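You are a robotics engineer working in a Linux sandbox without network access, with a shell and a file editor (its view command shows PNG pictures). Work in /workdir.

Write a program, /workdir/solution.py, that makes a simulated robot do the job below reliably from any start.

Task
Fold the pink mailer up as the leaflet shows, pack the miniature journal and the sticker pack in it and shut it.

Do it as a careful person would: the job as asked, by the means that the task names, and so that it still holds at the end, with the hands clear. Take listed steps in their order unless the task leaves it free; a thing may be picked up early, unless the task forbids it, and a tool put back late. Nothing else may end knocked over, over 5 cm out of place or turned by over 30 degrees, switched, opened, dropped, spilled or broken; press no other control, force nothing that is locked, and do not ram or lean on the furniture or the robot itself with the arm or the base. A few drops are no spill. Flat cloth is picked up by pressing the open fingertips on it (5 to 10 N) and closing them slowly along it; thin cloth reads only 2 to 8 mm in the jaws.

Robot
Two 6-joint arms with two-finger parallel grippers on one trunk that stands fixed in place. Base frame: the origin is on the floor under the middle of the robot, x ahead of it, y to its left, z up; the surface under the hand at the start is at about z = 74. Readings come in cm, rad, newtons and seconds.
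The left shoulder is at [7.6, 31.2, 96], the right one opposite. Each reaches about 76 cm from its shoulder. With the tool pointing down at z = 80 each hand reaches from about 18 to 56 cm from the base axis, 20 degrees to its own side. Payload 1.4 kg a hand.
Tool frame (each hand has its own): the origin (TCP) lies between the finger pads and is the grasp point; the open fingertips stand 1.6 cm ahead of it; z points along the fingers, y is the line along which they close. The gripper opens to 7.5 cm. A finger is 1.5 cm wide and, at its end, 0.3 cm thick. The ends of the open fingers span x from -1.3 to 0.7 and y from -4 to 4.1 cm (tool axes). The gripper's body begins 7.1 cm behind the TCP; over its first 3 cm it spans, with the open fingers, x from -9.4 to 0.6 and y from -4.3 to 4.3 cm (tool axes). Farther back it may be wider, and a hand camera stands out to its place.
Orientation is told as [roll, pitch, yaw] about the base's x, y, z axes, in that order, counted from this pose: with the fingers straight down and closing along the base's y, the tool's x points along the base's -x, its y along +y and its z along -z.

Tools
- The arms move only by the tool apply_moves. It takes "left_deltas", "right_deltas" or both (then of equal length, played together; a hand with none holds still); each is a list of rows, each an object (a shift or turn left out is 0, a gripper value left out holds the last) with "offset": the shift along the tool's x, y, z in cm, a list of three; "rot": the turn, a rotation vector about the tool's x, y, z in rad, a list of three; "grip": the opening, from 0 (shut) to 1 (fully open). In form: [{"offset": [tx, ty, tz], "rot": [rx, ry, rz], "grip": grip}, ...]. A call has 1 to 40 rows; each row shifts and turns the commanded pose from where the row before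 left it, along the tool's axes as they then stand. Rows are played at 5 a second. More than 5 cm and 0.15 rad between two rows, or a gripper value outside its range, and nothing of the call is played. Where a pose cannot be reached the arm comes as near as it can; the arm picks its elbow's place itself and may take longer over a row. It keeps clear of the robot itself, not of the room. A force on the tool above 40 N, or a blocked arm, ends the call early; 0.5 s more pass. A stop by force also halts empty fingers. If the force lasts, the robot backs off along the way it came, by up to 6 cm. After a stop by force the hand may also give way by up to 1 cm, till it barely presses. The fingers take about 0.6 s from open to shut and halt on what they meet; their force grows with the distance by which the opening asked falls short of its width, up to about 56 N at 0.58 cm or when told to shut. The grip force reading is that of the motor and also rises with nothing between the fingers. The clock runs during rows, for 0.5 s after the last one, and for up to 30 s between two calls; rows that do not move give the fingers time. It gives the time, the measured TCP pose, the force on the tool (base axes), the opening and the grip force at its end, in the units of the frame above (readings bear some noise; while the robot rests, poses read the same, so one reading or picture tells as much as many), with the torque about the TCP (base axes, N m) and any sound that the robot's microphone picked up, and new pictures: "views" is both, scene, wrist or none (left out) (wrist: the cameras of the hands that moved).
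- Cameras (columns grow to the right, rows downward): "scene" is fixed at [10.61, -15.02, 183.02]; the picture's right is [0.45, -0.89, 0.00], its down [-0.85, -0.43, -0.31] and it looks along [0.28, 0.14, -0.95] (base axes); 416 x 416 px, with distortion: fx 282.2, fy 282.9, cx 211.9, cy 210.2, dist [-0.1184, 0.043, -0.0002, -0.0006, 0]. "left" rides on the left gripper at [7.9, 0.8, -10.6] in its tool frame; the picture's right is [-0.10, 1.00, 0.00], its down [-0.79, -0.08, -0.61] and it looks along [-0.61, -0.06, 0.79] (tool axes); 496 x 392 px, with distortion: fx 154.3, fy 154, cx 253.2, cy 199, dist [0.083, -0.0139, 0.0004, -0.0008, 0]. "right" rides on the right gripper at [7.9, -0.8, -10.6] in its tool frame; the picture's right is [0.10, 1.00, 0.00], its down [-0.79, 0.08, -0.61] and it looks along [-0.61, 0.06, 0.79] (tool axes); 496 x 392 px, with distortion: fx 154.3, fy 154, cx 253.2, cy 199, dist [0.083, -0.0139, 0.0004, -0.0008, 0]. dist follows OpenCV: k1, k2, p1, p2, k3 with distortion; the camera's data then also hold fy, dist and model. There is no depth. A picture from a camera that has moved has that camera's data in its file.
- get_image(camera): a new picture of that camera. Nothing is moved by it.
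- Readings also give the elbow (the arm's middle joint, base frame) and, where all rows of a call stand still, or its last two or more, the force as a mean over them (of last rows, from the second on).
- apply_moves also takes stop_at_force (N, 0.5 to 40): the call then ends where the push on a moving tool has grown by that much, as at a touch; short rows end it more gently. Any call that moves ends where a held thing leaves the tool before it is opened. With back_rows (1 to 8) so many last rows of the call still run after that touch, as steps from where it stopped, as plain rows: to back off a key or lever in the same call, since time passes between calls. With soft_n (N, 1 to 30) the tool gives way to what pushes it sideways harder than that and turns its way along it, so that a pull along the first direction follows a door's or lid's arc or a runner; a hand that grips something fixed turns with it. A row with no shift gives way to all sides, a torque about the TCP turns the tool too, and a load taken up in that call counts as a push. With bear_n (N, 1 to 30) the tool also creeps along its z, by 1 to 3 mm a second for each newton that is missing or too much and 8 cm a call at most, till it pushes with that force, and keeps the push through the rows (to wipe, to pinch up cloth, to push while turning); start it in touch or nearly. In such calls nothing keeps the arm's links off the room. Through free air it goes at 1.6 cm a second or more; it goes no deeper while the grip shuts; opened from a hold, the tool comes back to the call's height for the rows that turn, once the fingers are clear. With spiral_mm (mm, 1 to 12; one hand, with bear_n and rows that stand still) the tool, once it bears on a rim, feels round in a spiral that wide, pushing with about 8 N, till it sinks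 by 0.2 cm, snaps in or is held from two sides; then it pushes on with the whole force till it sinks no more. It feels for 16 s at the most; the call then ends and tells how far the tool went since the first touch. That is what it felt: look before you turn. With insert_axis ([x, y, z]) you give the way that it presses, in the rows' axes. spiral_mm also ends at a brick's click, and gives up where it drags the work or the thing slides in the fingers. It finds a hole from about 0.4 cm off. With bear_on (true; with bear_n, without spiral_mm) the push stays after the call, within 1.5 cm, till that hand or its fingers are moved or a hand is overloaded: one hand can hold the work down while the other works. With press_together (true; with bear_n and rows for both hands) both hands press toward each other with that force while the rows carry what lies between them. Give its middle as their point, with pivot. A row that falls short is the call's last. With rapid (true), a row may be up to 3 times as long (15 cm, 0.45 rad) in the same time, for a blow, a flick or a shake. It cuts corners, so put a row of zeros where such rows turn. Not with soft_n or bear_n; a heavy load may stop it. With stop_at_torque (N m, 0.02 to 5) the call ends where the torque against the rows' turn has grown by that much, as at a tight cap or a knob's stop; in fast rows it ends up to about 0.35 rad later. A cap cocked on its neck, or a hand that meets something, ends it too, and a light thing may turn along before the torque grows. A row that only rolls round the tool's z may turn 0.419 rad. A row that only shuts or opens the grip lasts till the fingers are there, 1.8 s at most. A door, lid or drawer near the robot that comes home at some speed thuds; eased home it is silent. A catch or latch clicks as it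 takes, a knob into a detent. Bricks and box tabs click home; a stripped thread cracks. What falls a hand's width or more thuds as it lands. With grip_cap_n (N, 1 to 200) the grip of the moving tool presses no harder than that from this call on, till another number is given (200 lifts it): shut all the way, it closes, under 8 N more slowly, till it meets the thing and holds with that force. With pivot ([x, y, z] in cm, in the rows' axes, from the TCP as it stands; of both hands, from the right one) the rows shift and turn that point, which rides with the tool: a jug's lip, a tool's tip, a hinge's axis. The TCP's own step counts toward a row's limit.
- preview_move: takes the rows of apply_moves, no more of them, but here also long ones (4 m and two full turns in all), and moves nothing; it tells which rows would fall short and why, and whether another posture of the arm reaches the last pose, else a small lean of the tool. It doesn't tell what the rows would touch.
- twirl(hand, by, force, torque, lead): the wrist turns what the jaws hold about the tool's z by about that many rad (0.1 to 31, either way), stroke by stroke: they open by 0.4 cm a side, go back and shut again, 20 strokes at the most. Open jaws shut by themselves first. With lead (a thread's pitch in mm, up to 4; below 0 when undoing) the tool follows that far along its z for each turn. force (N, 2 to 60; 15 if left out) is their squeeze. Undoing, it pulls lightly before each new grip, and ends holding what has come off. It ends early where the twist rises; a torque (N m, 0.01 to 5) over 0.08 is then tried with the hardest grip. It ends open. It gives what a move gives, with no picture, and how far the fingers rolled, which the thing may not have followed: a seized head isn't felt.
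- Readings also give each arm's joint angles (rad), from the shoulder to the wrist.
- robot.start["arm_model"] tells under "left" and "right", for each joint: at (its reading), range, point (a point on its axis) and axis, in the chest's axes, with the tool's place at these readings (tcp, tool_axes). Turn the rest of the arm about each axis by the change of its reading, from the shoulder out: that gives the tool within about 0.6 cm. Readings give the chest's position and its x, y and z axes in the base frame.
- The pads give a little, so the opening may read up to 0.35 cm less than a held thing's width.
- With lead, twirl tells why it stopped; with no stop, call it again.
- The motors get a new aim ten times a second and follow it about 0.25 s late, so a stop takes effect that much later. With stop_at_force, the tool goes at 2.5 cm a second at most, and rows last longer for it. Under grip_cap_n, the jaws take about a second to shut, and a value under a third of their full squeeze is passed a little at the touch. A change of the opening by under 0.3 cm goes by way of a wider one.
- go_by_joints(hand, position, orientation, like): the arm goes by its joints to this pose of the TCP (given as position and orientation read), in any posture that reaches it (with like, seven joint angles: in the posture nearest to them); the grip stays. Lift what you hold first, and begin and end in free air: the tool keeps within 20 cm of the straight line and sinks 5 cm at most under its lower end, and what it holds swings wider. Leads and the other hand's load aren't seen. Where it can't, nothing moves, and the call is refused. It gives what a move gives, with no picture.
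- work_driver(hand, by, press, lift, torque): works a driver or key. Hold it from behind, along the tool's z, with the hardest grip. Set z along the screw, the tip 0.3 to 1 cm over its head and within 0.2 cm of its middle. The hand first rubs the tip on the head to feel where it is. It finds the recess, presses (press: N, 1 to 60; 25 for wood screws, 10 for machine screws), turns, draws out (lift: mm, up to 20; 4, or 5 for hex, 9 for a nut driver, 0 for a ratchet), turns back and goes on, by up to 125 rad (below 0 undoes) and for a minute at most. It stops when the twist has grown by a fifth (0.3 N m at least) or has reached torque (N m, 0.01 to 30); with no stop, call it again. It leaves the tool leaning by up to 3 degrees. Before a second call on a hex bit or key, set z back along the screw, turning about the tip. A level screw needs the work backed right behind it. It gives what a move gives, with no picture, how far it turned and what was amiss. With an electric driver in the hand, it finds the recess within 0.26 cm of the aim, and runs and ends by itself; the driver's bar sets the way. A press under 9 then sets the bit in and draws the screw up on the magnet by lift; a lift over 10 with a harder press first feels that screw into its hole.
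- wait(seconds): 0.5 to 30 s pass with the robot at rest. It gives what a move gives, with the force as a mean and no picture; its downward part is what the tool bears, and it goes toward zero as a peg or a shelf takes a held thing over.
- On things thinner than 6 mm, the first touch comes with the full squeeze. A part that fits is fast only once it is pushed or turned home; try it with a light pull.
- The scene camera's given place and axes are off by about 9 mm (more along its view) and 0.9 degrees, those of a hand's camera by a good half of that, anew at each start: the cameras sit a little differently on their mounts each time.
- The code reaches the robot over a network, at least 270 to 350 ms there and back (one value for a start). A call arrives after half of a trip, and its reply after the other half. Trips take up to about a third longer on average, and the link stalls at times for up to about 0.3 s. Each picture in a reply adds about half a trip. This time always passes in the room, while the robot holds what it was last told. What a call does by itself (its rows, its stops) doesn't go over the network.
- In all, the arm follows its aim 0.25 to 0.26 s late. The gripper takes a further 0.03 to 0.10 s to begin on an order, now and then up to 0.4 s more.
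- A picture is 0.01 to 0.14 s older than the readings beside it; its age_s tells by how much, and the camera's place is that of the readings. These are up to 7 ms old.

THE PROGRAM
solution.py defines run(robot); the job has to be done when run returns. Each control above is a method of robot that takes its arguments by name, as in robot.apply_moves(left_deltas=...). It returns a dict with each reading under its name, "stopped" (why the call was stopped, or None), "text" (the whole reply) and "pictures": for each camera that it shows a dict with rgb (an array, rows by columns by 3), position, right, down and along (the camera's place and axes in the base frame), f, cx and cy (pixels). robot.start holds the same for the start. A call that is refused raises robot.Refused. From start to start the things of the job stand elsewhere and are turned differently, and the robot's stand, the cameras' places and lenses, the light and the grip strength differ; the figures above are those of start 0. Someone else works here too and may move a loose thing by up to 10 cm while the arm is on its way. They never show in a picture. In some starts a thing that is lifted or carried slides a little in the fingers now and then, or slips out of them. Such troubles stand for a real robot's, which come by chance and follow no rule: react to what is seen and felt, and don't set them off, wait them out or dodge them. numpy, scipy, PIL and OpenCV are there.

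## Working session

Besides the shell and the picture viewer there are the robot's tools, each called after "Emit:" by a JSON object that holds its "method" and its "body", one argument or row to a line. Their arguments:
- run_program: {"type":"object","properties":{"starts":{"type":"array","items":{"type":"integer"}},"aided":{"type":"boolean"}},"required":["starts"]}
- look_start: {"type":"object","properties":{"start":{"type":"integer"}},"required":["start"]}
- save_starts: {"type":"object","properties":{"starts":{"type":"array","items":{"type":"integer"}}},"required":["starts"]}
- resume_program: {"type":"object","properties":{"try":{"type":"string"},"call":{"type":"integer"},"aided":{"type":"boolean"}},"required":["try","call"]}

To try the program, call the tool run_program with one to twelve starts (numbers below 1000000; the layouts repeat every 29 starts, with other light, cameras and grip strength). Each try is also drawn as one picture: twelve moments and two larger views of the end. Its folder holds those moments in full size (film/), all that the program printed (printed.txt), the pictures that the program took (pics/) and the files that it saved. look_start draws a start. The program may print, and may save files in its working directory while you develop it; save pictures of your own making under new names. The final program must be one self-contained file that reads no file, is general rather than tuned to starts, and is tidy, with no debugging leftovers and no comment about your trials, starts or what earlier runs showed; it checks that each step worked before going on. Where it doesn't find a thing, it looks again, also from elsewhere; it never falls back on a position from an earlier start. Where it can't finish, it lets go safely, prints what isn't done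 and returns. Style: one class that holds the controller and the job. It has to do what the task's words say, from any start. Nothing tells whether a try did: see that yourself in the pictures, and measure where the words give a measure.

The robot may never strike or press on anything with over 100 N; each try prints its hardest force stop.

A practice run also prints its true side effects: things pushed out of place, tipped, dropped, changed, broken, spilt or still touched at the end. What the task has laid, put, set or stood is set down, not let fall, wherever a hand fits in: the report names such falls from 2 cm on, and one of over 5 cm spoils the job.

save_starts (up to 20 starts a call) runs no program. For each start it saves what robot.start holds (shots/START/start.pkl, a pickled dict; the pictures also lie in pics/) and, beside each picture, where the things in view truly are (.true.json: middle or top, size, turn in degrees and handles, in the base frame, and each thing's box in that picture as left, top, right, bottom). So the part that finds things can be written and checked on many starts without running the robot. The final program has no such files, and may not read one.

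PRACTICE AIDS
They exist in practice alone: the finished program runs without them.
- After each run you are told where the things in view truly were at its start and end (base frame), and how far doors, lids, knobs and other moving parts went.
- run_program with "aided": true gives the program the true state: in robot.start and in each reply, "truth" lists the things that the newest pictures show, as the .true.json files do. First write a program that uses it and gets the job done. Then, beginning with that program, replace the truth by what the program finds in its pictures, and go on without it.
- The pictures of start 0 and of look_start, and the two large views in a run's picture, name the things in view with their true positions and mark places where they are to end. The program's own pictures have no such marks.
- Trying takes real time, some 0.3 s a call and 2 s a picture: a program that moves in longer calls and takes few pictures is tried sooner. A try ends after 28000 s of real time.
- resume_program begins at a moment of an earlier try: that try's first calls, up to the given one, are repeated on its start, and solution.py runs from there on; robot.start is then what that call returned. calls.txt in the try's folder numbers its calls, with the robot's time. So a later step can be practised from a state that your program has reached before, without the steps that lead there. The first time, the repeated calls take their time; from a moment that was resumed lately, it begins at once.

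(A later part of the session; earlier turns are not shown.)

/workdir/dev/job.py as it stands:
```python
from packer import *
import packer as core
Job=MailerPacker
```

View /workdir/runs/098_start103/film.png

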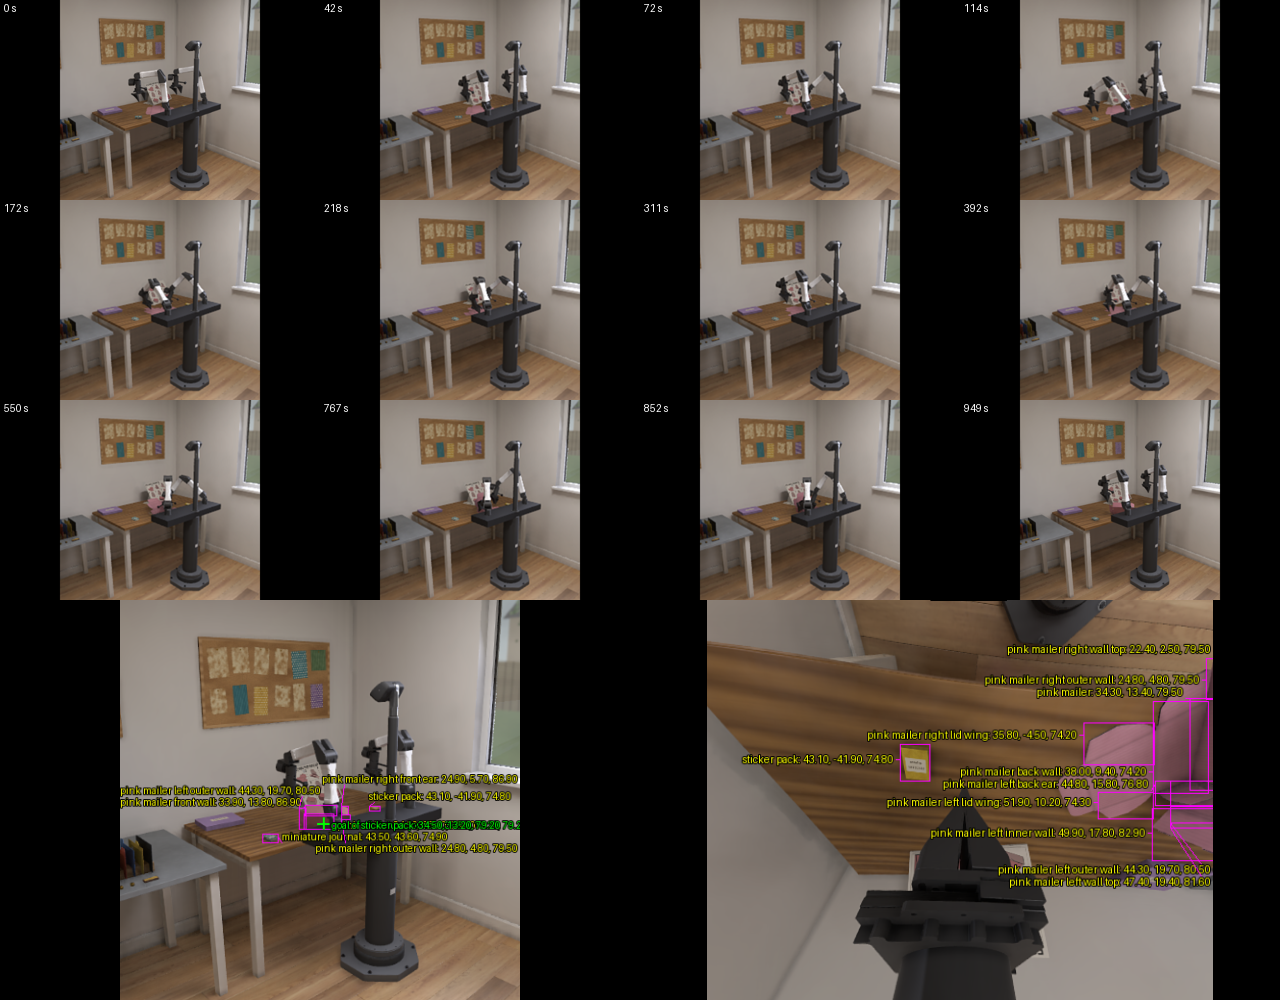

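View /workdir/runs/098_start105/film.png

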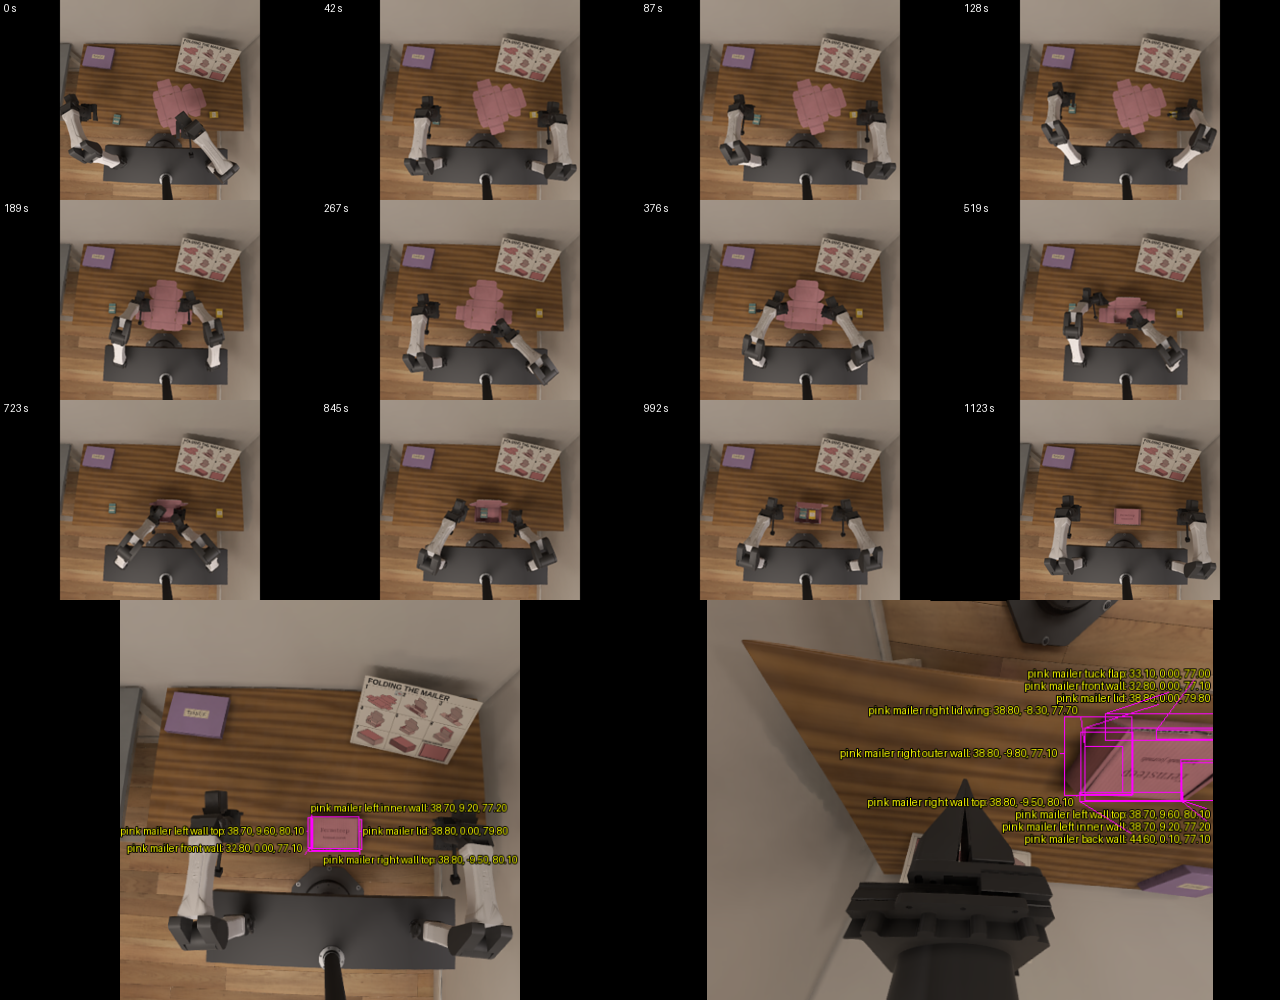

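```bash
cd /workdir; cp solution.py dev/packer_098.py; grep -n "    def \|# ------" dev/packer.py | sed 's/    def //; s/(self.*//' | tr '\n' ' '; cat dev/F dev/X dev/ex.py
```

```text
100:both(half): 103:mirrored(points, sx, sy=1): 228:__init__ 250:    # ---------------------------------------------------------------- the job 252:steps 269:do_job 281:attempt 292:withdraw 300:set_down 311:back_off 319:step_aside 326:    # ---------------------------------------------------------------- finding the blank and laying it straight 328:survey 362:overview 371:clear_placing 378:calibrate 391:square_up 408:drag_blank 432:astray 436:    # ---------------------------------------------------------------- the front and back walls 438:start_walls 452:pinch_side 468:scoop_side 470:    at(x, z, inward=0.0, down=0.0): 480:side_is_lifted 490:at_side 494:crank_front 505:start_back 507:    at(angle, x=11.2, z=1.2, opening=0.0, force=0.0, crease=5.9): 528:fold_front 549:before_front 558:fold_back 577:behind_lid 584:    # ---------------------------------------------------------------- the ears and the side walls 586:build_side 613:hold_front 615:    at(y, z, opening, force=0, aside=0): 632:hold_side 644:fold_ear 657:beside_ear 671:stand_back 673:    at(y): 680:clear_wing 682:    at(x, y): 689:roll_side 691:    at(x, z): 706:rolling 714:on_side(outer, top, inner, along, off=0.0): 719:astride 724:seat_tabs 742:finish_side 759:on_wall 763:hold_wall 767:    # ---------------------------------------------------------------- the journal and the sticker pack 769:put_aside 781:pack 783:    placing(x, y): 803:lies_inside 811:pick 839:seek_item 861:best_grasp 869:pull_item 881:carry 887:at_item 893:    # ---------------------------------------------------------------- the lid 895:fold_tuck 913:hold_tuck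 923:leave_tuck 931:on_tuck 936:fold_wing 952:steady_lid 959:beside_wing 967:shut_lid 990:bend_tuck 1007:raise_lid 1009:    on_top(x, z, force=0): 1012:    under(lean, x=6, force=0): 1028:round_corner 1036:over_lid 1041:brace 1046:on_lid 1052:lean 1056:    # ---------------------------------------------------------------- checks 1058:check 1064:inspect 1075:glance 1080:centre_tray 1089:    # ---------------------------------------------------------------- stops 1091:at 1096:in_box 1101:place_of 1105:stop 1116:over 1120:parked 1124:reaching 1128:stretched 1133:touching 1138:turned 1144:tipped 1150:in_reach 1156:clearance 1163:    # ---------------------------------------------------------------- moves 1165:move 1169:move_both 1172:swing 1178:grip 1181:release 1187:press 1192:pressing 1197:touch_down 1202:rise 1208:let_go 1214:dwell 1218:settle 1229:    # ---------------------------------------------------------------- driving the soft arms 1231:line_tracks 1250:joint_track 1261:play 1280:rows_left 1298:row 1311:anchor 1319:lead 1329:learn_servo 1338:joint_miss 1342:    # ---------------------------------------------------------------- the arms' model 1344:read_chain 1352:forward 1367:gravity 1377:true_forward 1384:solve 1397:inverse 1406:posture 1408:    misses(q): 1421:read_pose 1426:joints 1429:width 1432:where 1436:aimed 1440:    # ---------------------------------------------------------------- the mailer's model 1442:build_blank 1460:box_pose 1464:panel_poses 1473:fold 1477:spread 1481:expect 1485:doubt 1492:may_have_slid 1497:first_hit 1508:on_blank 1514:    # ---------------------------------------------------------------- the cameras 1516:snap 1526:camera 1534:given_camera(picture): 1538:given_mount 1544:fit_mount 1558:    mounted(x): 1561:    misses(x): 1577:finger_edges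 1593:edge_normals(picture, camera, points, tangents, outward): 1601:behind_gripper 1612:top_view 1619:pinkness 1625:    # ---------------------------------------------------------------- seeing the mailer 1627:find_blank 1636:guess_blank 1654:track_blank 1665:track 1686:search 1695:    score(index, value): 1709:match_edges 1739:edge_geometry 1750:edge_jacobian 1771:    # ---------------------------------------------------------------- seeing the items and the table 1773:find_item 1781:    misses(placing): 1791:item_cells 1803:map_table 1823:room_at #!/usr/bin/env bash
# F (experiment body on stdin): full run
(echo "import sys; sys.path.insert(0,'/workdir/dev')
from ex import *"; cat; echo "def run(robot): D(robot).guard(exp,away)") > /workdir/solution.py
#!/usr/bin/env bash
# X run ck  (experiment body on stdin)
(echo "import sys; sys.path.insert(0,'/workdir/dev')
from ex import *"; cat; echo "def run(robot): D(robot,'/workdir/runs/$1/ck_$2.pkl').guard(exp$3)") > /workdir/solution.py
import dbg,core
from job import *
D=dbg.wrap(core,Job); A=np.array; rad=np.radians
def lean(deg,toward):
    t=unit(toward); return A([t[0]*np.sin(rad(deg)),t[1]*np.sin(rad(deg)),-np.cos(rad(deg))])
PARK={'left':Stop(A([30,38,96.]),tool_axes([.2,0,-1],[-1,0,0])),'right':Stop(A([30,-36,96.]),tool_axes([.2,0,-1],[-1,0,0]))}
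def calib(s):
    m=s.robot.truth['pink mailer'];s.state[BOX]=[m['centre'][0]+.5,m['centre'][1]-.5,74,0,0,rad(m['yaw'])]
    s.swing(PARK); rng=np.random.default_rng(0)
    for h,sg in (('left',1),('right',-1)):
        c=s.at([0,5,0],np.eye(3))[0];k=0
        az=np.arctan2(c[1]-30*sg,c[0]-6);d=A([np.cos(az),np.sin(az),0])
        s.swing({h:Stop(c-10*d+[0,0,7],tool_axes(lean(0,d),-d))});P=[]
        for w in (7.5,4,0): s.grip(h,w);P.append(s.snap(h))
        s.say('mount',s.fit_mount(h,P),s.mount[h][0]+TIP)
        s.track(P[-1],(30,20,12,7,4,3))
        while k<14:
            p=c+[rng.uniform(-14,8),rng.uniform(-6,22)*sg,rng.uniform(6,16)];az=np.arctan2(p[1]-30*sg,p[0]-6)
            R=turn([0,0,az])@turn([rng.uniform(-.7,.7),rng.uniform(-.9,.5),0])@turn([0,0,rng.uniform(-1.6,1.6)])@np.diag([-1.,1,-1])
            q=s.inverse(h,(p,R))
            if q is None or q[2]<.5: continue
            cam=p+R@s.mount[h][0];d=R@[-.3,0,.95];hit=cam+d*(74-cam[2])/d[2]
            if np.linalg.norm(hit-c)>13 or min(s.forward(h,s.aim[h]+(q-s.aim[h])*u)[0][2] for u in np.linspace(0,1,10))<78: continue
            s.swing({h:Stop(p,R)});s.track(s.snap(h),(30,20,12,7,4,3) if k<4 else (12,7,4,3));k+=1;s.st(h)
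        s.swing({h:PARK[h]})
    s.cov[:120]=0;s.cov[:,:120]=0;s.tr();s.ck('cal')

def sync(s):
    m=s.robot.truth['pink mailer'];s.state[BOX][:2]=A(m['centre'][:2])+[.34,-.07];s.state[BOX][5]=rad(m['yaw']+.2)
def ang(s,*n): return [s.robot.truth['pink mailer '+a]['now'] for b in n for a in dbg.SH if dbg.SH[a]==b]
def fing(p,R,w,out):
    "tip place that puts the pad of the finger on the `out` side at p"
    return A(p,float)-R[:,1]*np.sign(R[:,1]@out)*w/2

FULL={'F':'front','B':'back','lid':'lid','tuck':'tuck',**{a[0].upper()+b:a+' '+c for a in HANDS for b,c in dict(fe='front ear',be='back ear',o='outer',t='top',i='inner',w='wing').items()}}
def setf(s,sp=0,**k):
    for n,a in k.items(): s.expect(FULL[n],a,sp)
TRAY=dict(F=90,Lfe=90,Lbe=90,Rfe=90,Rbe=90,Lo=90,Lt=87,Li=93,Ro=90,Rt=87,Ri=93)
def est(s): s.say('EST',s.state[BOX][:2],np.degrees(s.state[BOX][5]).round(1),' '.join(f'{k}={s.fold(n):.0f}' for k,n in FULL.items() if s.cov[FOLDS,FOLDS].diagonal()[NAMES.index(n)-1]>0))

def cheat(s):
    "after each look, take the truth"
    old=s.look
    def look(*a,**k):
        old(*a,**k);sync(s)
        for a,b in dbg.SH.items():
            t=s.robot.fresh.get('pink mailer '+a)
            if t: s.state[FOLDS][NAMES.index(FULL[b])-1]=rad(t['now'])
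    s.look=look

def away(s):
    "ends with the cameras turned from the mailer"
    s.carrying=False;[s.let_go(h) for h in HANDS if s.width(h)>.08 and s.opening[h]<2];[s.rise(h,13) for h in HANDS if s.where(h)[0][2]<80];s.swing({h:s.parked(h) for h in HANDS});s.swing({h:s.over(h,[24,-42*SIDE[h],20],(0,0,-80)) for h in HANDS})

def begin(s):
    s.survey();s.ck('survey')
    for h,n in zip(HANDS,ITEMS): s.put_aside(h,n)
    s.ck('aside');s.square_up();s.ck('square');s.calibrate();s.ck('cal')

NM='survey asideJ asideP cal start front back lockL sideL lockR sideR packJ packP tuck wingL wingR shut'.split()
def go(s,a='survey',b='shut'):
    "runs the steps from a to b; a checkpoint is named for the step that it follows"
    for n,(_,*st) in list(zip(NM,s.steps()))[NM.index(a):NM.index(b)+1]:
        assert s.attempt(*st),n
        s.ck(n)
```

```bash
cd /workdir; sed -n 528,766p dev/packer.py; dev/F <<E
def exp(s): go(s,'survey','sideR')
E
```

```text
    def fold_front(self):
        """Pushes the front wall well past upright, so that it springs back to about upright."""
        if self.failures:
            self.inspect(1, *HANDS)
        start = max(self.fold("front") - 4, 10)
        self.expect("front", 70, 25)
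        outside = self.before_front(start, 0, 1)
        self.swing({"left": self.stop("left", [14, -6, 12], (20, 10, 60)),
                    "right": self.stop("right", [5, 0.5, 10], (31, 3, 0))})
        self.press("right", [1.5, 1.2], (31, 3, 0), -24 * Z, above=3)
        self.move("left", shifted(outside, 5 * Z), step=2.5)
        self.move("left", outside, self.before_front(start, 0, 0.2), self.before_front(start, 0))
        self.move("right", self.stop("right", [1.5, 1.2, CARD], (31, 3, 0), 0, [0, -4, -24], True))
        for part in np.array_split(np.linspace(start, 138, 16), 4):
            self.move("left", *[self.before_front(a, min((a - start) / 20, 1)) for a in part], step=0.5)
        self.dwell(8)
        self.move("left", *[self.before_front(a, 0) for a in (130, 115, 100, 80, 70)], self.before_front(70, 0, 1))
        self.rise("left", 12)
        self.rise("right", 9)
        self.check("front", 76)

    def before_front(self, angle, share=1.0, back=0.0):
        """A stop for the left hand against the front wall at an angle, with a share of the force that bends it."""
        out, across = np.array([0, -cos(angle), sin(angle)]), np.array([0, sin(angle), cos(angle)])
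        hook = np.interp(angle, [10, 70], [1, 0]) * (1.2 * out + [0, 0.2, -0.8] + 0.3 * across)
        place = [2.8, -5.9 - back, 0.1] + 4.7 * out - 0.3 * across + hook
        force = np.interp(angle, [10, 28, 90, 135], [0, 4, 4.8, 6]) * across - np.interp(angle, [30, 70], [4, 0]) * out
        tilt = np.interp(angle, [10, 90], [12, 25]), np.interp(angle, [10, 100], [14, 30]), 90
        return self.stop("left", place, tilt, 0, share * force)

    def fold_back(self):
        """Pushes the back wall, by the lid, well past upright."""
        if self.failures:
            self.inspect(1, *HANDS)
        start = np.clip(self.fold("back") - 12, 12, 60)
        self.expect("back", 75, 18)
        self.expect("left wing", 15, 12)
        self.swing({"left": self.stop("left", [19, 0, 12], (45, 0, 0)),
                    "right": self.stop("right", [16, -2, 9], (50, 0, 0))})
        self.press("right", [13.5, -3], (50, 0, 0), -25 * Z, above=5)
        self.move("left", self.behind_lid(start, x=19), self.behind_lid(start), step=2)
        for part in np.array_split(np.linspace(start, 147, 12), 4):
            moments = np.interp(part, [start + 12, start + 55, 140], [0, 0.2, 0.28])
            self.move("left", *map(self.behind_lid, part, moments), step=1.5)
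        self.dwell(10)
        self.move("left", *[self.behind_lid(a) for a in np.linspace(135, 66, 5)], self.behind_lid(66, x=18), step=2)
        self.rise("right", 9)
        self.check("back", 76)

    def behind_lid(self, angle, moment=0.0, x=6):
        """A stop for the left hand under the lid, with the back wall at an angle and a moment (N m) on its crease."""
        radius, inward = np.interp(angle, [110, 165], [13, 10]), np.interp(angle, [15, 30, 115, 160], [62, 68, 60, 40])
        R = turn(X * np.radians(angle))
        place, force = [x, 5.9, 0] + R @ [0, radius, -0.7], R @ Z * 100 * moment / radius
        return self.reaching("left", place, (inward, 0, 0), 0, force)

    # ---------------------------------------------------------------- the ears and the side walls

    def build_side(self, hand):
        """Folds a side's two ears in, rolls its wall over them and presses the tabs home."""
        other = OTHER[hand]
        self.bench = np.array([max(39, self.edge + 7), 0, AHEAD])
        if self.failures:
            self.inspect(1, *HANDS)
        (self.hold_front if hand == "left" else self.hold_side)(other)
        self.inspect(1, hand)
        for end, name in ((-1, " front ear"), (1, " back ear")):
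            if self.fold(hand + name) < 45:
                self.fold_ear(hand, end)
        self.expect("back", 80, 8 if hand == "left" else 3)
        self.expect(hand + " wing", 10, 15)
        self.inspect(0.7, hand)
        if hand == "left" and not self.fold("left outer") > 20:
            self.stand_back(hand)
        elif self.fold("right wing") > 12:
            self.clear_wing(hand)
        for name in (" outer", " top", " inner"):
            self.expect(hand + name, 45, 20)
        self.roll_side(hand)
        self.seat_tabs(hand)
        for name, degrees in ((" front ear", 90), (" back ear", 90), (" outer", 90), (" top", 83), (" inner", 97)):
            self.expect(hand + name, degrees, 0.5)
        self.expect("front", 88, 2)
        self.expect("back", 85, 3)

    def hold_front(self, hand, x=5):
        """Takes the tray by its front wall, brings it to its place and holds it down there."""
        def at(y, z, opening, force=0, aside=0):
            return self.stop(hand, [x + aside, y, z], (25, 0, 90), opening, -force * Z)

        top = -5.9 - 5.9 * cos(self.fold("front"))
        self.swing({hand: at(top, 12, 5, aside=12)})
        self.move(hand, at(top, 11, 5), step=2.5)
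        self.move(hand, at(top, 2.6, 5), step=1.4)
        self.move(hand, at(top, 2.6, 3), at((top - 5.9) / 2, 2.6, 1.4), at(-5.9, 2.6, 0), step=0.2)
        self.grip(hand, 0)
        if self.width(hand) < 0.08:
            raise Trouble("the front wall was missed")
        x = self.place_of(hand)[0]
        self.state[PLACING] = self.bench
        self.expect("front", 90, 2)
        self.move(hand, at(-5.9, 2.6, 0), step=0.5)
        self.move(hand, at(-5.9, 2.6, 0, 5), at(-5.9, 2.6, 0, 16))

    def hold_side(self, hand):
        """Takes the tray by a finished side wall, brings it to its place and holds it down there."""
        self.swing({hand: self.on_wall(hand, 5, 0, -1, 10, 30)})
        self.move(hand, self.hold_wall(hand, 0, 5), step=1.4)
        self.move(hand, self.hold_wall(hand, 0, 2.5), self.hold_wall(hand, 0))
        self.grip(hand, 0)
        if not 0.6 < self.width(hand) < 1.3:
            raise Trouble(f"the {hand} wall was missed")
        self.state[PLACING] = self.bench
        self.move(hand, self.hold_wall(hand, 0), step=0.5)
        self.move(hand, self.hold_wall(hand, 4), self.hold_wall(hand))

    def fold_ear(self, hand, end):
        """Swings an ear in far enough to stay there."""
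        self.swing({hand: self.stop(hand, [17.5, 0, 7], (40, 5, 0))})
        behind = self.beside_ear(hand, end, 0, 0, 1.7)
        self.move(hand, self.stop(hand, [17.5, end * 8.5, 4 if end > 0 else 7], (40, 5, 0, 8 + 8 * end)),
                  behind if end > 0 else shifted(behind, 4.5 * Z), behind, step=2)
        for part in np.array_split(np.linspace(0, 147 + 4 * end, 12), 2):
            self.move(hand, *[self.beside_ear(hand, end, a, min(a / 30, 1)) for a in part])
        self.dwell()
        self.move(hand, *[self.beside_ear(hand, end, a, 0) for a in (140, 120, 105, 90, 75, 60)],
                  self.stop(hand, [17.5, 0, 5], (45, 15, -15)), step=1.5)
        self.expect(f"{hand} {'front' if end < 0 else 'back'} ear", 85, 15)

    def beside_ear(self, hand, end, angle, share=1.0, gap=0.0):
        """A stop behind the front (end -1) or back (end 1) ear at an angle, with a share of the force that bends it."""
        out, across = np.array([cos(angle), -end * sin(angle), 0]), np.array([-sin(angle), -end * cos(angle), 0])
        if end < 0:
            y, z, *tilt = blend(angle, {0: (-5.9, 2.6, 32, 25, -60), 100: (-5.9, 2.6, 32, 28, -60),
                                        140: (-5.9, 2.6, 30, 20, -65)})
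        else:
            y, z, *tilt = blend(angle, {0: (6.4, 2.8, 56, -3, 5), 40: (6.3, 2.8, 55, 5, 0), 60: (6.3, 3, 55, 20, -20),
                                        80: (6.3, 3.2, 55, 35, -40), 100: (6.4, 3.3, 56, 42, -45),
                                        130: (6.7, 3.3, 53, 50, -58)})
            tilt.append(np.interp(angle, [0, 40], [16, 0]))
        stop = self.stop(hand, [9.48, y, z] + 4.1 * out - gap * across, tilt, 0, 1.3 * share * across)
        return self.touching(stop, hand, across)

    def stand_back(self, hand):
        """Nudges the back wall upright, so that its ear is in the side wall's way no longer."""
        def at(y):
            return self.reaching(hand, [18, y, 13], (58, 0, 0))

        self.move(hand, at(-1), at(12), self.behind_lid(58), step=2.5)
        self.move(hand, self.behind_lid(75), self.behind_lid(91))
        self.move(hand, self.behind_lid(70), at(11), at(0), step=2.5)

    def clear_wing(self, hand):
        """Pushes a wing of the lid back, out of the side wall's way."""
        def at(x, y):
            return self.stop(hand, [x, y, 13], (20, 50, 0))

        self.move(hand, at(15, 0), at(12.5, 2.5), step=2.5)
        self.move(hand, at(12.5, 9), at(12.5, 3))
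        self.move(hand, at(18, 0), step=2.5)

    def roll_side(self, hand):
        """Raises a side from below, then opens the jaws over it so that one finger turns the inner wall down."""
        def at(x, z):
            return self.stop(hand, [x, -1.5, z], (55, 0, 0, 20), ground=True)

        if hand == "right":
            self.move("left", self.hold_wall("left", 2), self.tipped(self.hold_wall("left", 2), "left", 8.5))
        self.move(hand, at(24, 6), at(23.5, 0.6), step=2.5)
        self.move(hand, at(20.6, 0.6), at(19.5, 1))
        if hand == "right":
            self.move("left", self.hold_wall("left", 2), self.hold_wall("left", 14))
        if hand == "left" or self.failures:
            self.move(hand, at(17.6, 0.9))
        for row in (LIFT_CREASED if hand == "left" or self.failures else LIFT_STRAIGHT) + ROLL[:2]:
            self.move(hand, self.rolling(hand, *row), step=0.6)
        self.move(hand, *[self.rolling(hand, *row) for row in ROLL[2:]], step=0.6)

    def rolling(self, hand, angles, along, outer_tip=None, force=0.8):
        """The stop for one of the rows that roll a side."""
        tip = self.on_side(*angles, along, 0.2)
        stop = self.astride(hand, tip + [0.0057, -0.0082] if outer_tip is None else outer_tip, tip)
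        push = force * np.array([-max(sin(angles[2]), 0), 0, cos(angles[2])])
        return stop._replace(force=self.stop(hand, 0 * Z, (0, 0, 0), 0, push).force)

    @staticmethod
    def on_side(outer, top, inner, along, off=0.0):
        """The x and z of a spot of the inner wall, with the side's three panels pointing at these angles."""
        angles, lengths = np.array([outer, top, inner, inner - 90]), np.array([5.9, 0.68, along, off])
        return np.array([9.82 + lengths @ cos(angles), 0.1 + lengths @ sin(angles)])

    def astride(self, hand, outer_tip, inner_tip, y=-1.5):
        """A stop with the two fingertips at these x and z."""
        (x, z), (dx, dz) = np.add(outer_tip, inner_tip) / 2, np.subtract(inner_tip, outer_tip)
        return self.stop(hand, [x, y, z], (np.degrees(np.arctan2(dz, -dx)), 0, 0, 28), np.hypot(dx, dz))

    def seat_tabs(self, hand):
        """Squeezes the rolled wall, then presses its top with the gripper's rail till the tabs click home."""
        self.sounds = []
        self.move(hand, self.on_wall(hand, 4, 0, -1.2, 2.8, 28, 8.3), self.on_wall(hand, 3.6, 0, 3.6, 2.1, x=8.5),
                  step=0.6)
        self.move(hand, self.on_wall(hand, 2.2, 0, 3.6, 2, x=9), self.on_wall(hand, 1, 0, 3.5, 2.4), step=0.15)
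        self.grip(hand, 0)
        if self.width(hand) < 0.6:
            raise Trouble(f"the {hand} wall did not roll over")
        for force in (14, 14, 17, 17, 20, 22):
            self.move(hand, self.on_wall(hand, 1.4, force / 2), self.on_wall(hand, 1.6, force))
            self.grip(hand, 0)
            self.grip(hand, 0, grip_cap_n=3)
            self.grip(hand, 1.6, grip_cap_n=200)
            if "click" in self.sounds:
                return
        raise Trouble(f"the {hand} wall's tabs did not click home")

    def finish_side(self, hand):
        """Presses the tops of the locked walls flat and lets go of the tray."""
        locked = HANDS[:HANDS.index(hand) + 1]
        if not self.failures:
            for holder in locked[:-1]:
                loose = self.hold_wall(holder, 0, 1.6)
                self.move(holder, self.hold_wall(holder, 0), loose, loose)
                self.move(holder, self.on_wall(holder, 1.6, 0, 3.5, 2.4),
                          *[self.on_wall(holder, 1.6, force) for force in (0, 7, 14)], step=0.4)
            self.move_both({own: [self.on_wall(own, 1.6, 18), self.on_wall(own, 1.6, 22)] for own in locked})
            self.dwell(4)
            self.move_both({own: [self.on_wall(own, 1.6, 10), self.on_wall(own, 1.6), self.hold_wall(own, 0, 1.6)]
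                            for own in locked}, step=0.4)
            self.let_go(hand)
            self.let_go(OTHER[hand])
        self.check("back", 75)

    def on_wall(self, hand, opening, force=0, y=3.3, z=1.7, sweep=52, x=9.48):
        """A stop with the jaws astride a side wall, so deep that the gripper's rail can bear on its top."""
        return self.stop(hand, [x, y, z], (-2, 0, 0, sweep), opening, -force * Z)

    def hold_wall(self, hand, force=10, opening=0.0):
        """A stop that grips a finished side wall at its middle."""
        return self.on_wall(hand, opening, force, 0, 2.5, 30)
```

Emit:
{"method": "run_program", "body": {
  "starts": [103,105],
  "aided": true
}}

```text
start 103: the program ran to its end; ended at 901 s after 376 calls; force stops 0; side effects: none; picture: runs/099_start103/film.png
truly, at the start (base frame, cm): pink mailer middle [52.5, 5.6, 74.1], turned 137.0 degrees; miniature journal middle [45.4, 37.7, 74.9], turned 140.0 degrees; pink mailer inside top [52.2, 5.3, 74.3], turned 137.0 degrees; sticker pack middle [39.7, -32.8, 74.8], turned -20.0 degrees; pink mailer tuck flap middle [34.7, -13.2, 74.1], turned to -0.0 degrees (shut 90.0, open 0.0); pink mailer right lid wing middle [32.4, 0.2, 74.1], turned to 0.0 degrees (shut 90.0, open 0.0); pink mailer lid middle [40.4, -7.2, 74.1], turned to -0.0 degrees (shut 90.0, open 0.0); pink mailer right back ear middle [37.7, 7.6, 74.1], turned to 0.0 degrees (shut 90.0, open 0.0); pink mailer back wall middle [46.4, -0.8, 74.1], turned to -0.0 degrees (shut 90.0, open 0.0); pink mailer left lid wing middle [48.3, -14.7, 74.1], turned to 0.0 degrees (shut 90.0, open 0.0); pink mailer right outer wall middle [43.1, 14.4, 74.1], turned to -0.0 degrees (shut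 90.0, open 0.0); pink mailer right wall top middle [40.8, 16.7, 74.1], turned to 0.0 degrees (shut 90.0, open 0.0); pink mailer left back ear middle [55.3, -9.0, 74.1], turned to 0.0 degrees (shut 90.0, open 0.0); pink mailer right inner wall middle [38.4, 18.9, 74.1], turned to 0.0 degrees (shut 90.0, open 0.0); pink mailer left outer wall middle [61.8, -3.2, 74.1], turned to -0.0 degrees (shut 90.0, open 0.0); pink mailer right front ear middle [49.6, 20.3, 74.1], turned to -0.0 degrees (shut 90.0, open 0.0)
truly, at the end (base frame, cm): pink mailer middle [39.9, -0.6, 74.1], turned -90.0 degrees; miniature journal middle [43.7, 43.8, 74.9], turned 90.0 degrees; sticker pack middle [43.3, -41.8, 74.8], turned -91.0 degrees; pink mailer right lid wing middle [46.8, -11.5, 85.9], turned to 0.2 degrees (shut 90.0, open 0.0); pink mailer left wall top middle [40.0, 8.9, 80.0], turned to 90.8 degrees (shut 90.0, open 0.0); pink mailer left lid wing middle [46.5, 10.2, 85.9], turned to 13.1 degrees (shut 90.0, open 0.0); pink mailer right inner wall middle [39.9, -9.7, 77.1], turned to 88.8 degrees (shut 90.0, open 0.0); pink mailer left outer wall middle [40.0, 9.3, 77.1], turned to 89.5 degrees (shut 90.0, open 0.0)
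truly, parts that move: pink mailer tuck flap turns from 90 (shut) to 0 (open) degrees: -0 at the start, -0 to 0.1 on the way, 0 at the end; pink mailer right lid wing turns from 90 (shut) to 0 (open) degrees: 0 at the start, 0 to 0.3 on the way, 0.2 at the end; pink mailer lid turns from 90 (shut) to 0 (open) degrees: -0 at the start, -0.1 to 14 on the way, 0.5 at the end; pink mailer right back ear turns from 90 (shut) to 0 (open) degrees: 0 at the start, -9.5 to 164 on the way, 89.6 at the end; pink mailer back wall turns from 90 (shut) to 0 (open) degrees: -0 at the start, -0.6 to 140.6 on the way, 84.8 at the end; pink mailer left lid wing turns from 90 (shut) to 0 (open) degrees: 0 at the start, 0 to 28.4 on the way, 13.1 at the end; pink mailer right outer wall turns from 90 (shut) to 0 (open) degrees: -0 at the start, -0.1 to 90.5 on the way, 89.5 at the end; pink mailer right wall top turns from 90 (shut) to 0 (open) degrees: 0 at the start, 0 to 91.6 on the way, 90.5 at the end

start 105: the program ran to its end; ended at 780 s after 329 calls; force stops 0; side effects: none; picture: runs/099_start105/film.png
truly, at the start (base frame, cm): pink mailer middle [47.5, -2.5, 74.1], turned -162.0 degrees; miniature journal middle [35.2, 39.6, 74.9], turned 84.0 degrees; pink mailer inside top [47.6, -2.9, 74.3], turned -162.0 degrees; sticker pack middle [41.7, -37.3, 74.8], turned 4.0 degrees; pink mailer right inner wall middle [29.1, -8.4, 74.1], turned to -0.0 degrees (shut 90.0, open 0.0); pink mailer right wall top middle [32.2, -7.4, 74.1], turned to -0.0 degrees (shut 90.0, open 0.0); pink mailer right outer wall middle [35.3, -6.4, 74.1], turned to -0.0 degrees (shut 90.0, open 0.0); pink mailer right back ear middle [38.6, -14.5, 74.1], turned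 to 0.0 degrees (shut 90.0, open 0.0); pink mailer right front ear middle [33.3, 2.1, 74.1], turned to -0.0 degrees (shut 90.0, open 0.0); pink mailer right lid wing middle [42.5, -22.6, 74.1], turned to 0.0 degrees (shut 90.0, open 0.0); pink mailer back wall middle [50.2, -10.9, 74.1], turned to -0.0 degrees (shut 90.0, open 0.0); pink mailer front wall middle [44.8, 5.9, 74.1], turned to 0.0 degrees (shut 90.0, open 0.0); pink mailer lid middle [52.9, -19.2, 74.1], turned to -0.0 degrees (shut 90.0, open 0.0); pink mailer tuck flap middle [55.4, -27.1, 74.1], turned to -0.0 degrees (shut 90.0, open 0.0)
truly, at the end (base frame, cm): pink mailer middle [40.0, -0.5, 74.1], turned -90.0 degrees; miniature journal middle [44.0, 44.0, 74.9], turned 91.0 degrees; pink mailer inside top [40.4, -0.5, 74.3], turned -90.0 degrees; sticker pack middle [43.5, -41.7, 74.8], turned 90.0 degrees; pink mailer right wall top middle [40.0, -10.0, 80.0], turned to 90.6 degrees (shut 90.0, open 0.0); pink mailer right lid wing middle [46.9, -11.4, 85.9], turned to 0.3 degrees (shut 90.0, open 0.0); pink mailer left wall top middle [40.1, 9.1, 80.1], turned to 90.3 degrees (shut 90.0, open 0.0); pink mailer left lid wing middle [46.5, 10.3, 85.9], turned to 14.0 degrees (shut 90.0, open 0.0); pink mailer right inner wall middle [40.0, -9.6, 77.1], turned to 88.7 degrees (shut 90.0, open 0.0); pink mailer left outer wall middle [40.1, 9.4, 77.1], turned to 89.5 degrees (shut 90.0, open 0.0); pink mailer left inner wall middle [40.1, 8.7, 77.1], turned to 89.0 degrees (shut 90.0, open 0.0)
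truly, parts that move: pink mailer right inner wall turns from 90 (shut) to 0 (open) degrees: -0 at the start, -0 to 111.6 on the way, 88.7 at the end; pink mailer right wall top turns from 90 (shut) to 0 (open) degrees: -0 at the start, -0 to 91.7 on the way, 90.6 at the end; pink mailer right outer wall turns from 90 (shut) to 0 (open) degrees: -0 at the start, -0.1 to 90.5 on the way, 89.5 at the end; pink mailer right back ear turns from 90 (shut) to 0 (open) degrees: 0 at the start, -9.8 to 168.8 on the way, 89.5 at the end; pink mailer right front ear turns from 90 (shut) to 0 (open) degrees: -0 at the start, -15.5 to 138.8 on the way, 89.5 at the end; pink mailer right lid wing turns from 90 (shut) to 0 (open) degrees: 0 at the start, 0 to 0.4 on the way, 0.3 at the end; pink mailer back wall turns from 90 (shut) to 0 (open) degrees: -0 at the start, -0.6 to 110.4 on the way, 84.7 at the end; pink mailer front wall turns from 90 (shut) to 0 (open) degrees: 0 at the start, 0 to 142.1 on the way, 89.6 at the end
Trouble: it found no way there; nothing moved.
```

```bash
cd /workdir; grep -n "CK\|Trouble" runs/099_start103/printed.txt runs/099_start105/printed.txt | cut -c1-150; ls runs/099_start103 runs/098_start103 runs/098_start103/film; ls runs/098_start103/pics | tail -40 | tr '\n' ' '; cat dev/R; sed -n 1,200p dev/dbg.py
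```

```text
runs/099_start105/printed.txt:1:Trouble: it found no way there; nothing moved.
runs/098_start103:
calls.txt
film
film.png
pics
printed.txt
solution.py

runs/098_start103/film:
00_0s.png
01_42s.png
02_72s.png
03_114s.png
04_172s.png
05_218s.png
06_311s.png
07_392s.png
08_550s.png
09_767s.png
10_852s.png
11_949s.png

runs/099_start103:
calls.pkl
calls.txt
ck_asideJ.pkl
ck_asideP.pkl
ck_back.pkl
ck_cal.pkl
ck_front.pkl
ck_lockL.pkl
ck_lockR.pkl
ck_sideL.pkl
ck_sideR.pkl
ck_start.pkl
ck_survey.pkl
film
film.png
log.txt
ov
pics
printed.txt
solution.py
start.pkl
237_left.json 237_left.png 245_left.json 245_left.png 272_left.json 272_left.png 273_right.json 273_right.png 291_left.json 291_left.png 292_right.json 292_right.png 306_left.json 306_left.png 308_right.json 308_right.png 317_left.json 317_left.png 332_left.json 332_left.png 388_left.json 388_left.png 389_right.json 389_right.png 398_left.json 398_left.png 401_left.json 401_left.png 439_left.json 439_left.png 440_right.json 440_right.png 442_left.json 442_left.png 443_right.json 443_right.png 446_left.json 446_left.png 447_right.json 447_right.png #!/usr/bin/env bash
# R run from to [drop]
sed -n "/$2/,/$3/p" /workdir/runs/$1/log.txt | sed "1!{/$3/q}" | grep -Ev " (rise|away|inspect):[0-9]+ [LR]\(|${4:-^$}" | sed -E "s/ (Lbe|Lfe|Lo|Lt|Li|Rbe|Rfe|Ro|Rt|Ri)=[0-9]+~0//g; s/ (Lbe|Lfe|Lo|Rbe|Rfe|Ro)=(8[6-9]|9[0-4])\b//g; /CK/s/ real.*//; s/ w0.00\/[0-9.]+//g; s/ \| $//; s/ \. / /; s/-0\b([^.])/0\1/g" | cut -c1-${W:-150}
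"""Development wrapper: logs calls, pictures with model overlay, and checkpoints for resume."""
import os
os.environ['OMP_NUM_THREADS']='1';os.environ['OPENBLAS_NUM_THREADS']='1'
import pickle,time,traceback,numpy as np,cv2
np.set_printoptions(precision=2,suppress=True,linewidth=200)
SH={'front wall':'F','back wall':'B','lid':'lid','tuck flap':'tuck'}
for s in ('left','right'):
    for a,b in (('front ear','fe'),('back ear','be'),('outer wall','o'),('wall top','t'),('inner wall','i'),('lid wing','w')): SH[s+' '+a]=s[0].upper()+b
FULL={'F':'front','B':'back','lid':'lid','tuck':'tuck',**{a[0].upper()+b:a+' '+c for a in ('left','right') for b,c in dict(fe='front ear',be='back ear',o='outer',t='top',i='inner',w='wing').items()}}
def V(v,d=1): return '('+' '.join(f'{a:.{d}f}' for a in v)+')'
class Rob:
    def __init__(s,r):
        s.r=r;s.start=r.start;s.Refused=r.Refused;s.n=0;s.f=open('log.txt','w');s.truth={};s.calls=[];s.fresh={};s.note(r.start)
    def say(s,*a): print(f'[{s.n}]',*a,file=s.f,flush=True)
    def note(s,r):
        s.fresh={t['name']:t for t in r.get('truth') or []};s.truth.update(s.fresh)
    def __getattr__(s,name):
        def f(**k):
            r=getattr(s.r,name)(**k);s.n+=1;s.note(r)
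            s.calls.append((name,k,{a:b for a,b in r.items() if a not in('pictures','text')}))
            for l in r['text'].split('\n'):
                if l and not l.startswith(('time','left_','right_','chest','left joints','right joints','pictures','taken','stops so far')): s.say('TEXT',l[:250])
            return r
        return f
def caller():
    F=[f for f in traceback.extract_stack() if 'dbg.py' not in f.filename and f.name not in('move','grip','swing','move_both','<lambda>','<genexpr>','<listcomp>')]
    return f'{F[-1].name}:{F[-1].lineno}'
def wrap(M,Base):
    class Dbg(Base):
        def __init__(s,robot,ck=None):
            robot=Rob(robot);s.t0=time.time();os.makedirs('ov',exist_ok=True);robot.say('BEGIN',time.strftime('%X'))
            if ck:
                d=pickle.load(open(ck,'rb'));robot.n=d.pop('_n');robot.start=d.pop('_start');now=robot.r.start
                Base.__init__(s,robot);s.__dict__.update(d)
                if 'left_position' in now: s.now=now
            else: Base.__init__(s,robot)
            pickle.dump(robot.start,open('start.pkl','wb'));s.shown={}
        def say(s,*a): s.robot.say(*a)
        def felt(s,h):
            w=1/(M.JOINT_SCATTER*M.JOINT_STIFFNESS);l=s.forward(h,s.aim[h])[2][:3].T/100*w[:,None]
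            return s.force[h]+np.linalg.lstsq(l,(s.joint_miss(h)+s.trim[h])/M.JOINT_SCATTER,rcond=None)[0]
        def ck(s,name):
            d={k:v for k,v in s.__dict__.items() if k not in('robot','t0','look','panel_map','edge_points','edge_tangents','edge_owners')};d['_n']=s.robot.n;d['_start']=s.robot.start
            pickle.dump(d,open(f'ck_{name}.pkl','wb'));s.shown={};s.say('CK',name,'t',s.now['time'],'real',round(time.time()-s.t0),s.news())
        def news(s):
            "what the truth says that has changed"
            T=s.robot.fresh;o=[]
            for n,k in (('pink mailer','M'),('miniature journal','J'),('sticker pack','P')):
                if n in T:
                    m=T[n];v=np.r_[m['centre'],m['yaw'],m['tilt']]
                    if k not in s.shown or (np.abs(v-s.shown[k])>[.25,.25,.25,1.5,1.5]).any(): s.shown[k]=v;o.append(k+V(v-[0,0,74,0,0]))
            for a,b in SH.items():
                t=T.get('pink mailer '+a)
                if t and abs(t['now']-s.shown.get(b,0))>2.4: s.shown[b]=t['now'];o.append(f"{b}={t['now']:.0f}")
            return ' '.join(o)
        def tr(s,label=''): s.shown={};s.say(label,'TRUE',s.news())
        def hs(s,h):
            p=s.in_box(s.where(h))[0];e=p-s.in_box(s.aimed(h))[0];f=s.box_pose()[1].T@s.felt(h)
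            return h[0].upper()+V(p)+(' e'+V(e) if np.abs(e).max()>.3 else '')+(' f'+V(f,0) if np.abs(f).max()>1.5 else '')+f" w{s.width(h):.2f}/{s.now[h+'_finger_force']:.1f}"
        def st(s,h,label=''): s.say(label,s.hs(h))
        def play(s,tracks,**k):
            try: Base.play(s,tracks,**k)
            finally: s.say('.',caller(),*[s.hs(h) for h in tracks],'|',s.news())
        def dwell(s,*a): Base.dwell(s,*a);s.say('. dwell |',s.news())
        def ests(s,state=None):
            st=s.state if state is None else state
            return V([*st[M.BOX][:3]-[0,0,74],np.degrees(st[M.BOX][5])])+' '+' '.join(f'{k}={np.degrees(st[M.FOLDS][M.NAMES.index(n)-1]):.0f}~{np.degrees(np.sqrt(v)):.0f}' for k,n in FULL.items() if (v:=s.cov[M.FOLDS,M.FOLDS].diagonal()[M.NAMES.index(n)-1])>0)
        def est(s): s.say('EST',s.ests())
        def overlay(s,p,label='',state=None):
            im=cv2.resize(p['rgb'][...,::-1],None,fx=2,fy=2,interpolation=cv2.INTER_CUBIC);im=cv2.LUT(im,(255*(np.arange(256)/255)**.75).astype(np.uint8))
            if state is not None:
                cam=s.camera(p,state);poses,P,_,_=s.edge_geometry(state,cam[0]);uv,ok=M.project(p,cam,P)
                ok&=s.first_hit(poses,cam[0],P-cam[0])[1]>.97
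                for u in uv[ok]: cv2.circle(im,tuple(int(a) for a in u*2+1),1,(255,255,0),-1)
                for u in p.get('found',[]): cv2.circle(im,tuple(int(a) for a in u*2+1),2,(0,255,0),-1)
            if p['rgb'].shape[0]!=p['rgb'].shape[1]: im=cv2.rotate(im,cv2.ROTATE_180)
            cv2.imwrite(f"ov/{p.get('n',s.robot.n):04d}{p.get('hand','s')[0]}{label}.jpg",im)
        def pre(s): return s.state.copy(),s.cov.astype(np.float32),dict(s.mount),dict(s.card_warmth)
        def snap(s,h):
            p=Base.snap(s,h);p['n']=s.robot.n;p['truth']=s.robot.fresh;s.overlay(p);pickle.dump((p,s.pre()),open(f"ov/{p['n']:04d}.pkl",'wb'));return p
        def fit_mount(s,h,P): Base.fit_mount(s,h,P);s.say('mount',s.mount[h][0]+M.TIP)
        def find_item(s,p,name,*a):
            r=Base.find_item(s,p,name,*a);t=p['truth'].get('miniature journal' if name=='journal' else name)
            s.say('item',caller(),p['n'],name[0],r and (V([*r[0][:2],np.degrees(r[0][2])%180]),round(float(r[1]),2)),t and V([*t['centre'][:2],t['yaw']%180]));return r
        def match_edges(s,p,st,r): o=Base.match_edges(s,p,st,r);p.update(state=st.copy(),found=o[1]);return o
        def track(s,p,*a,**k):
            pre=s.pre();r=Base.track(s,p,*a,**k);s.overlay(p,'',p.get('state',s.state));pickle.dump((p,pre),open(f"ov/{p['n']:04d}.pkl",'wb'))
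            s.say('track',caller(),p['hand'][0],round(float(r),2),s.ests(),'|',s.news());return r
        def inspect(s,*a,**k):
            r=Base.inspect(s,*a,**k);bad={}
            for a_,b in SH.items():
                t=s.robot.fresh.get('pink mailer '+a_)
                if t and b in('F','B','lid','tuck') and abs(t['now']-s.fold(FULL[b]))>10: bad[FULL[b]]=t['now']
            if bad:
                s.say('BADLOOK',bad)
                if getattr(s,'helped',0):
                    for n,v in bad.items(): s.expect(n,v,3)
                    r=Base.inspect(s,*a,**k)
            return r
        def see(s,label,*cams):
            for c in cams or ('left','right'):
                p=Base.snap(s,c) if c!='scene' else s.robot.get_image(camera=c)['pictures'][c];s.overlay(p,'_'+label)
            s.tr(label)
        def posture(s,h,p,q):
            r=Base.posture(s,h,p,q)
            if s.inverse(h,p,q) is None: s.say('NEAREST',caller(),h,V(p[0]),V(r,2),round(np.degrees(np.linalg.norm(M.turn_of(s.true_forward(h,r)[1]@p[1].T)))))
            return r
        def withdraw(s):
            import sys;e=sys.exc_info()[1];s.say('TROUBLE',e,[f'{f.name}:{f.lineno}' for f in traceback.extract_tb(e.__traceback__) if f.name not in('play','rows_left','move','move_both','grip','swing','line_tracks','posture')][1:]);s.tr();Base.withdraw(s)
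        def guard(s,*F):
          for f in F:
            try: f(s)
            except Exception as e: s.say('EXC',repr(e)[:300],[f'{f.name}:{f.lineno}' for f in traceback.extract_tb(e.__traceback__)][1:])
          pickle.dump(s.robot.calls,open('calls.pkl','wb'));s.say('END t',s.now['time'],'real',round(time.time()-s.t0),time.strftime('%X'))
    return Dbg
```

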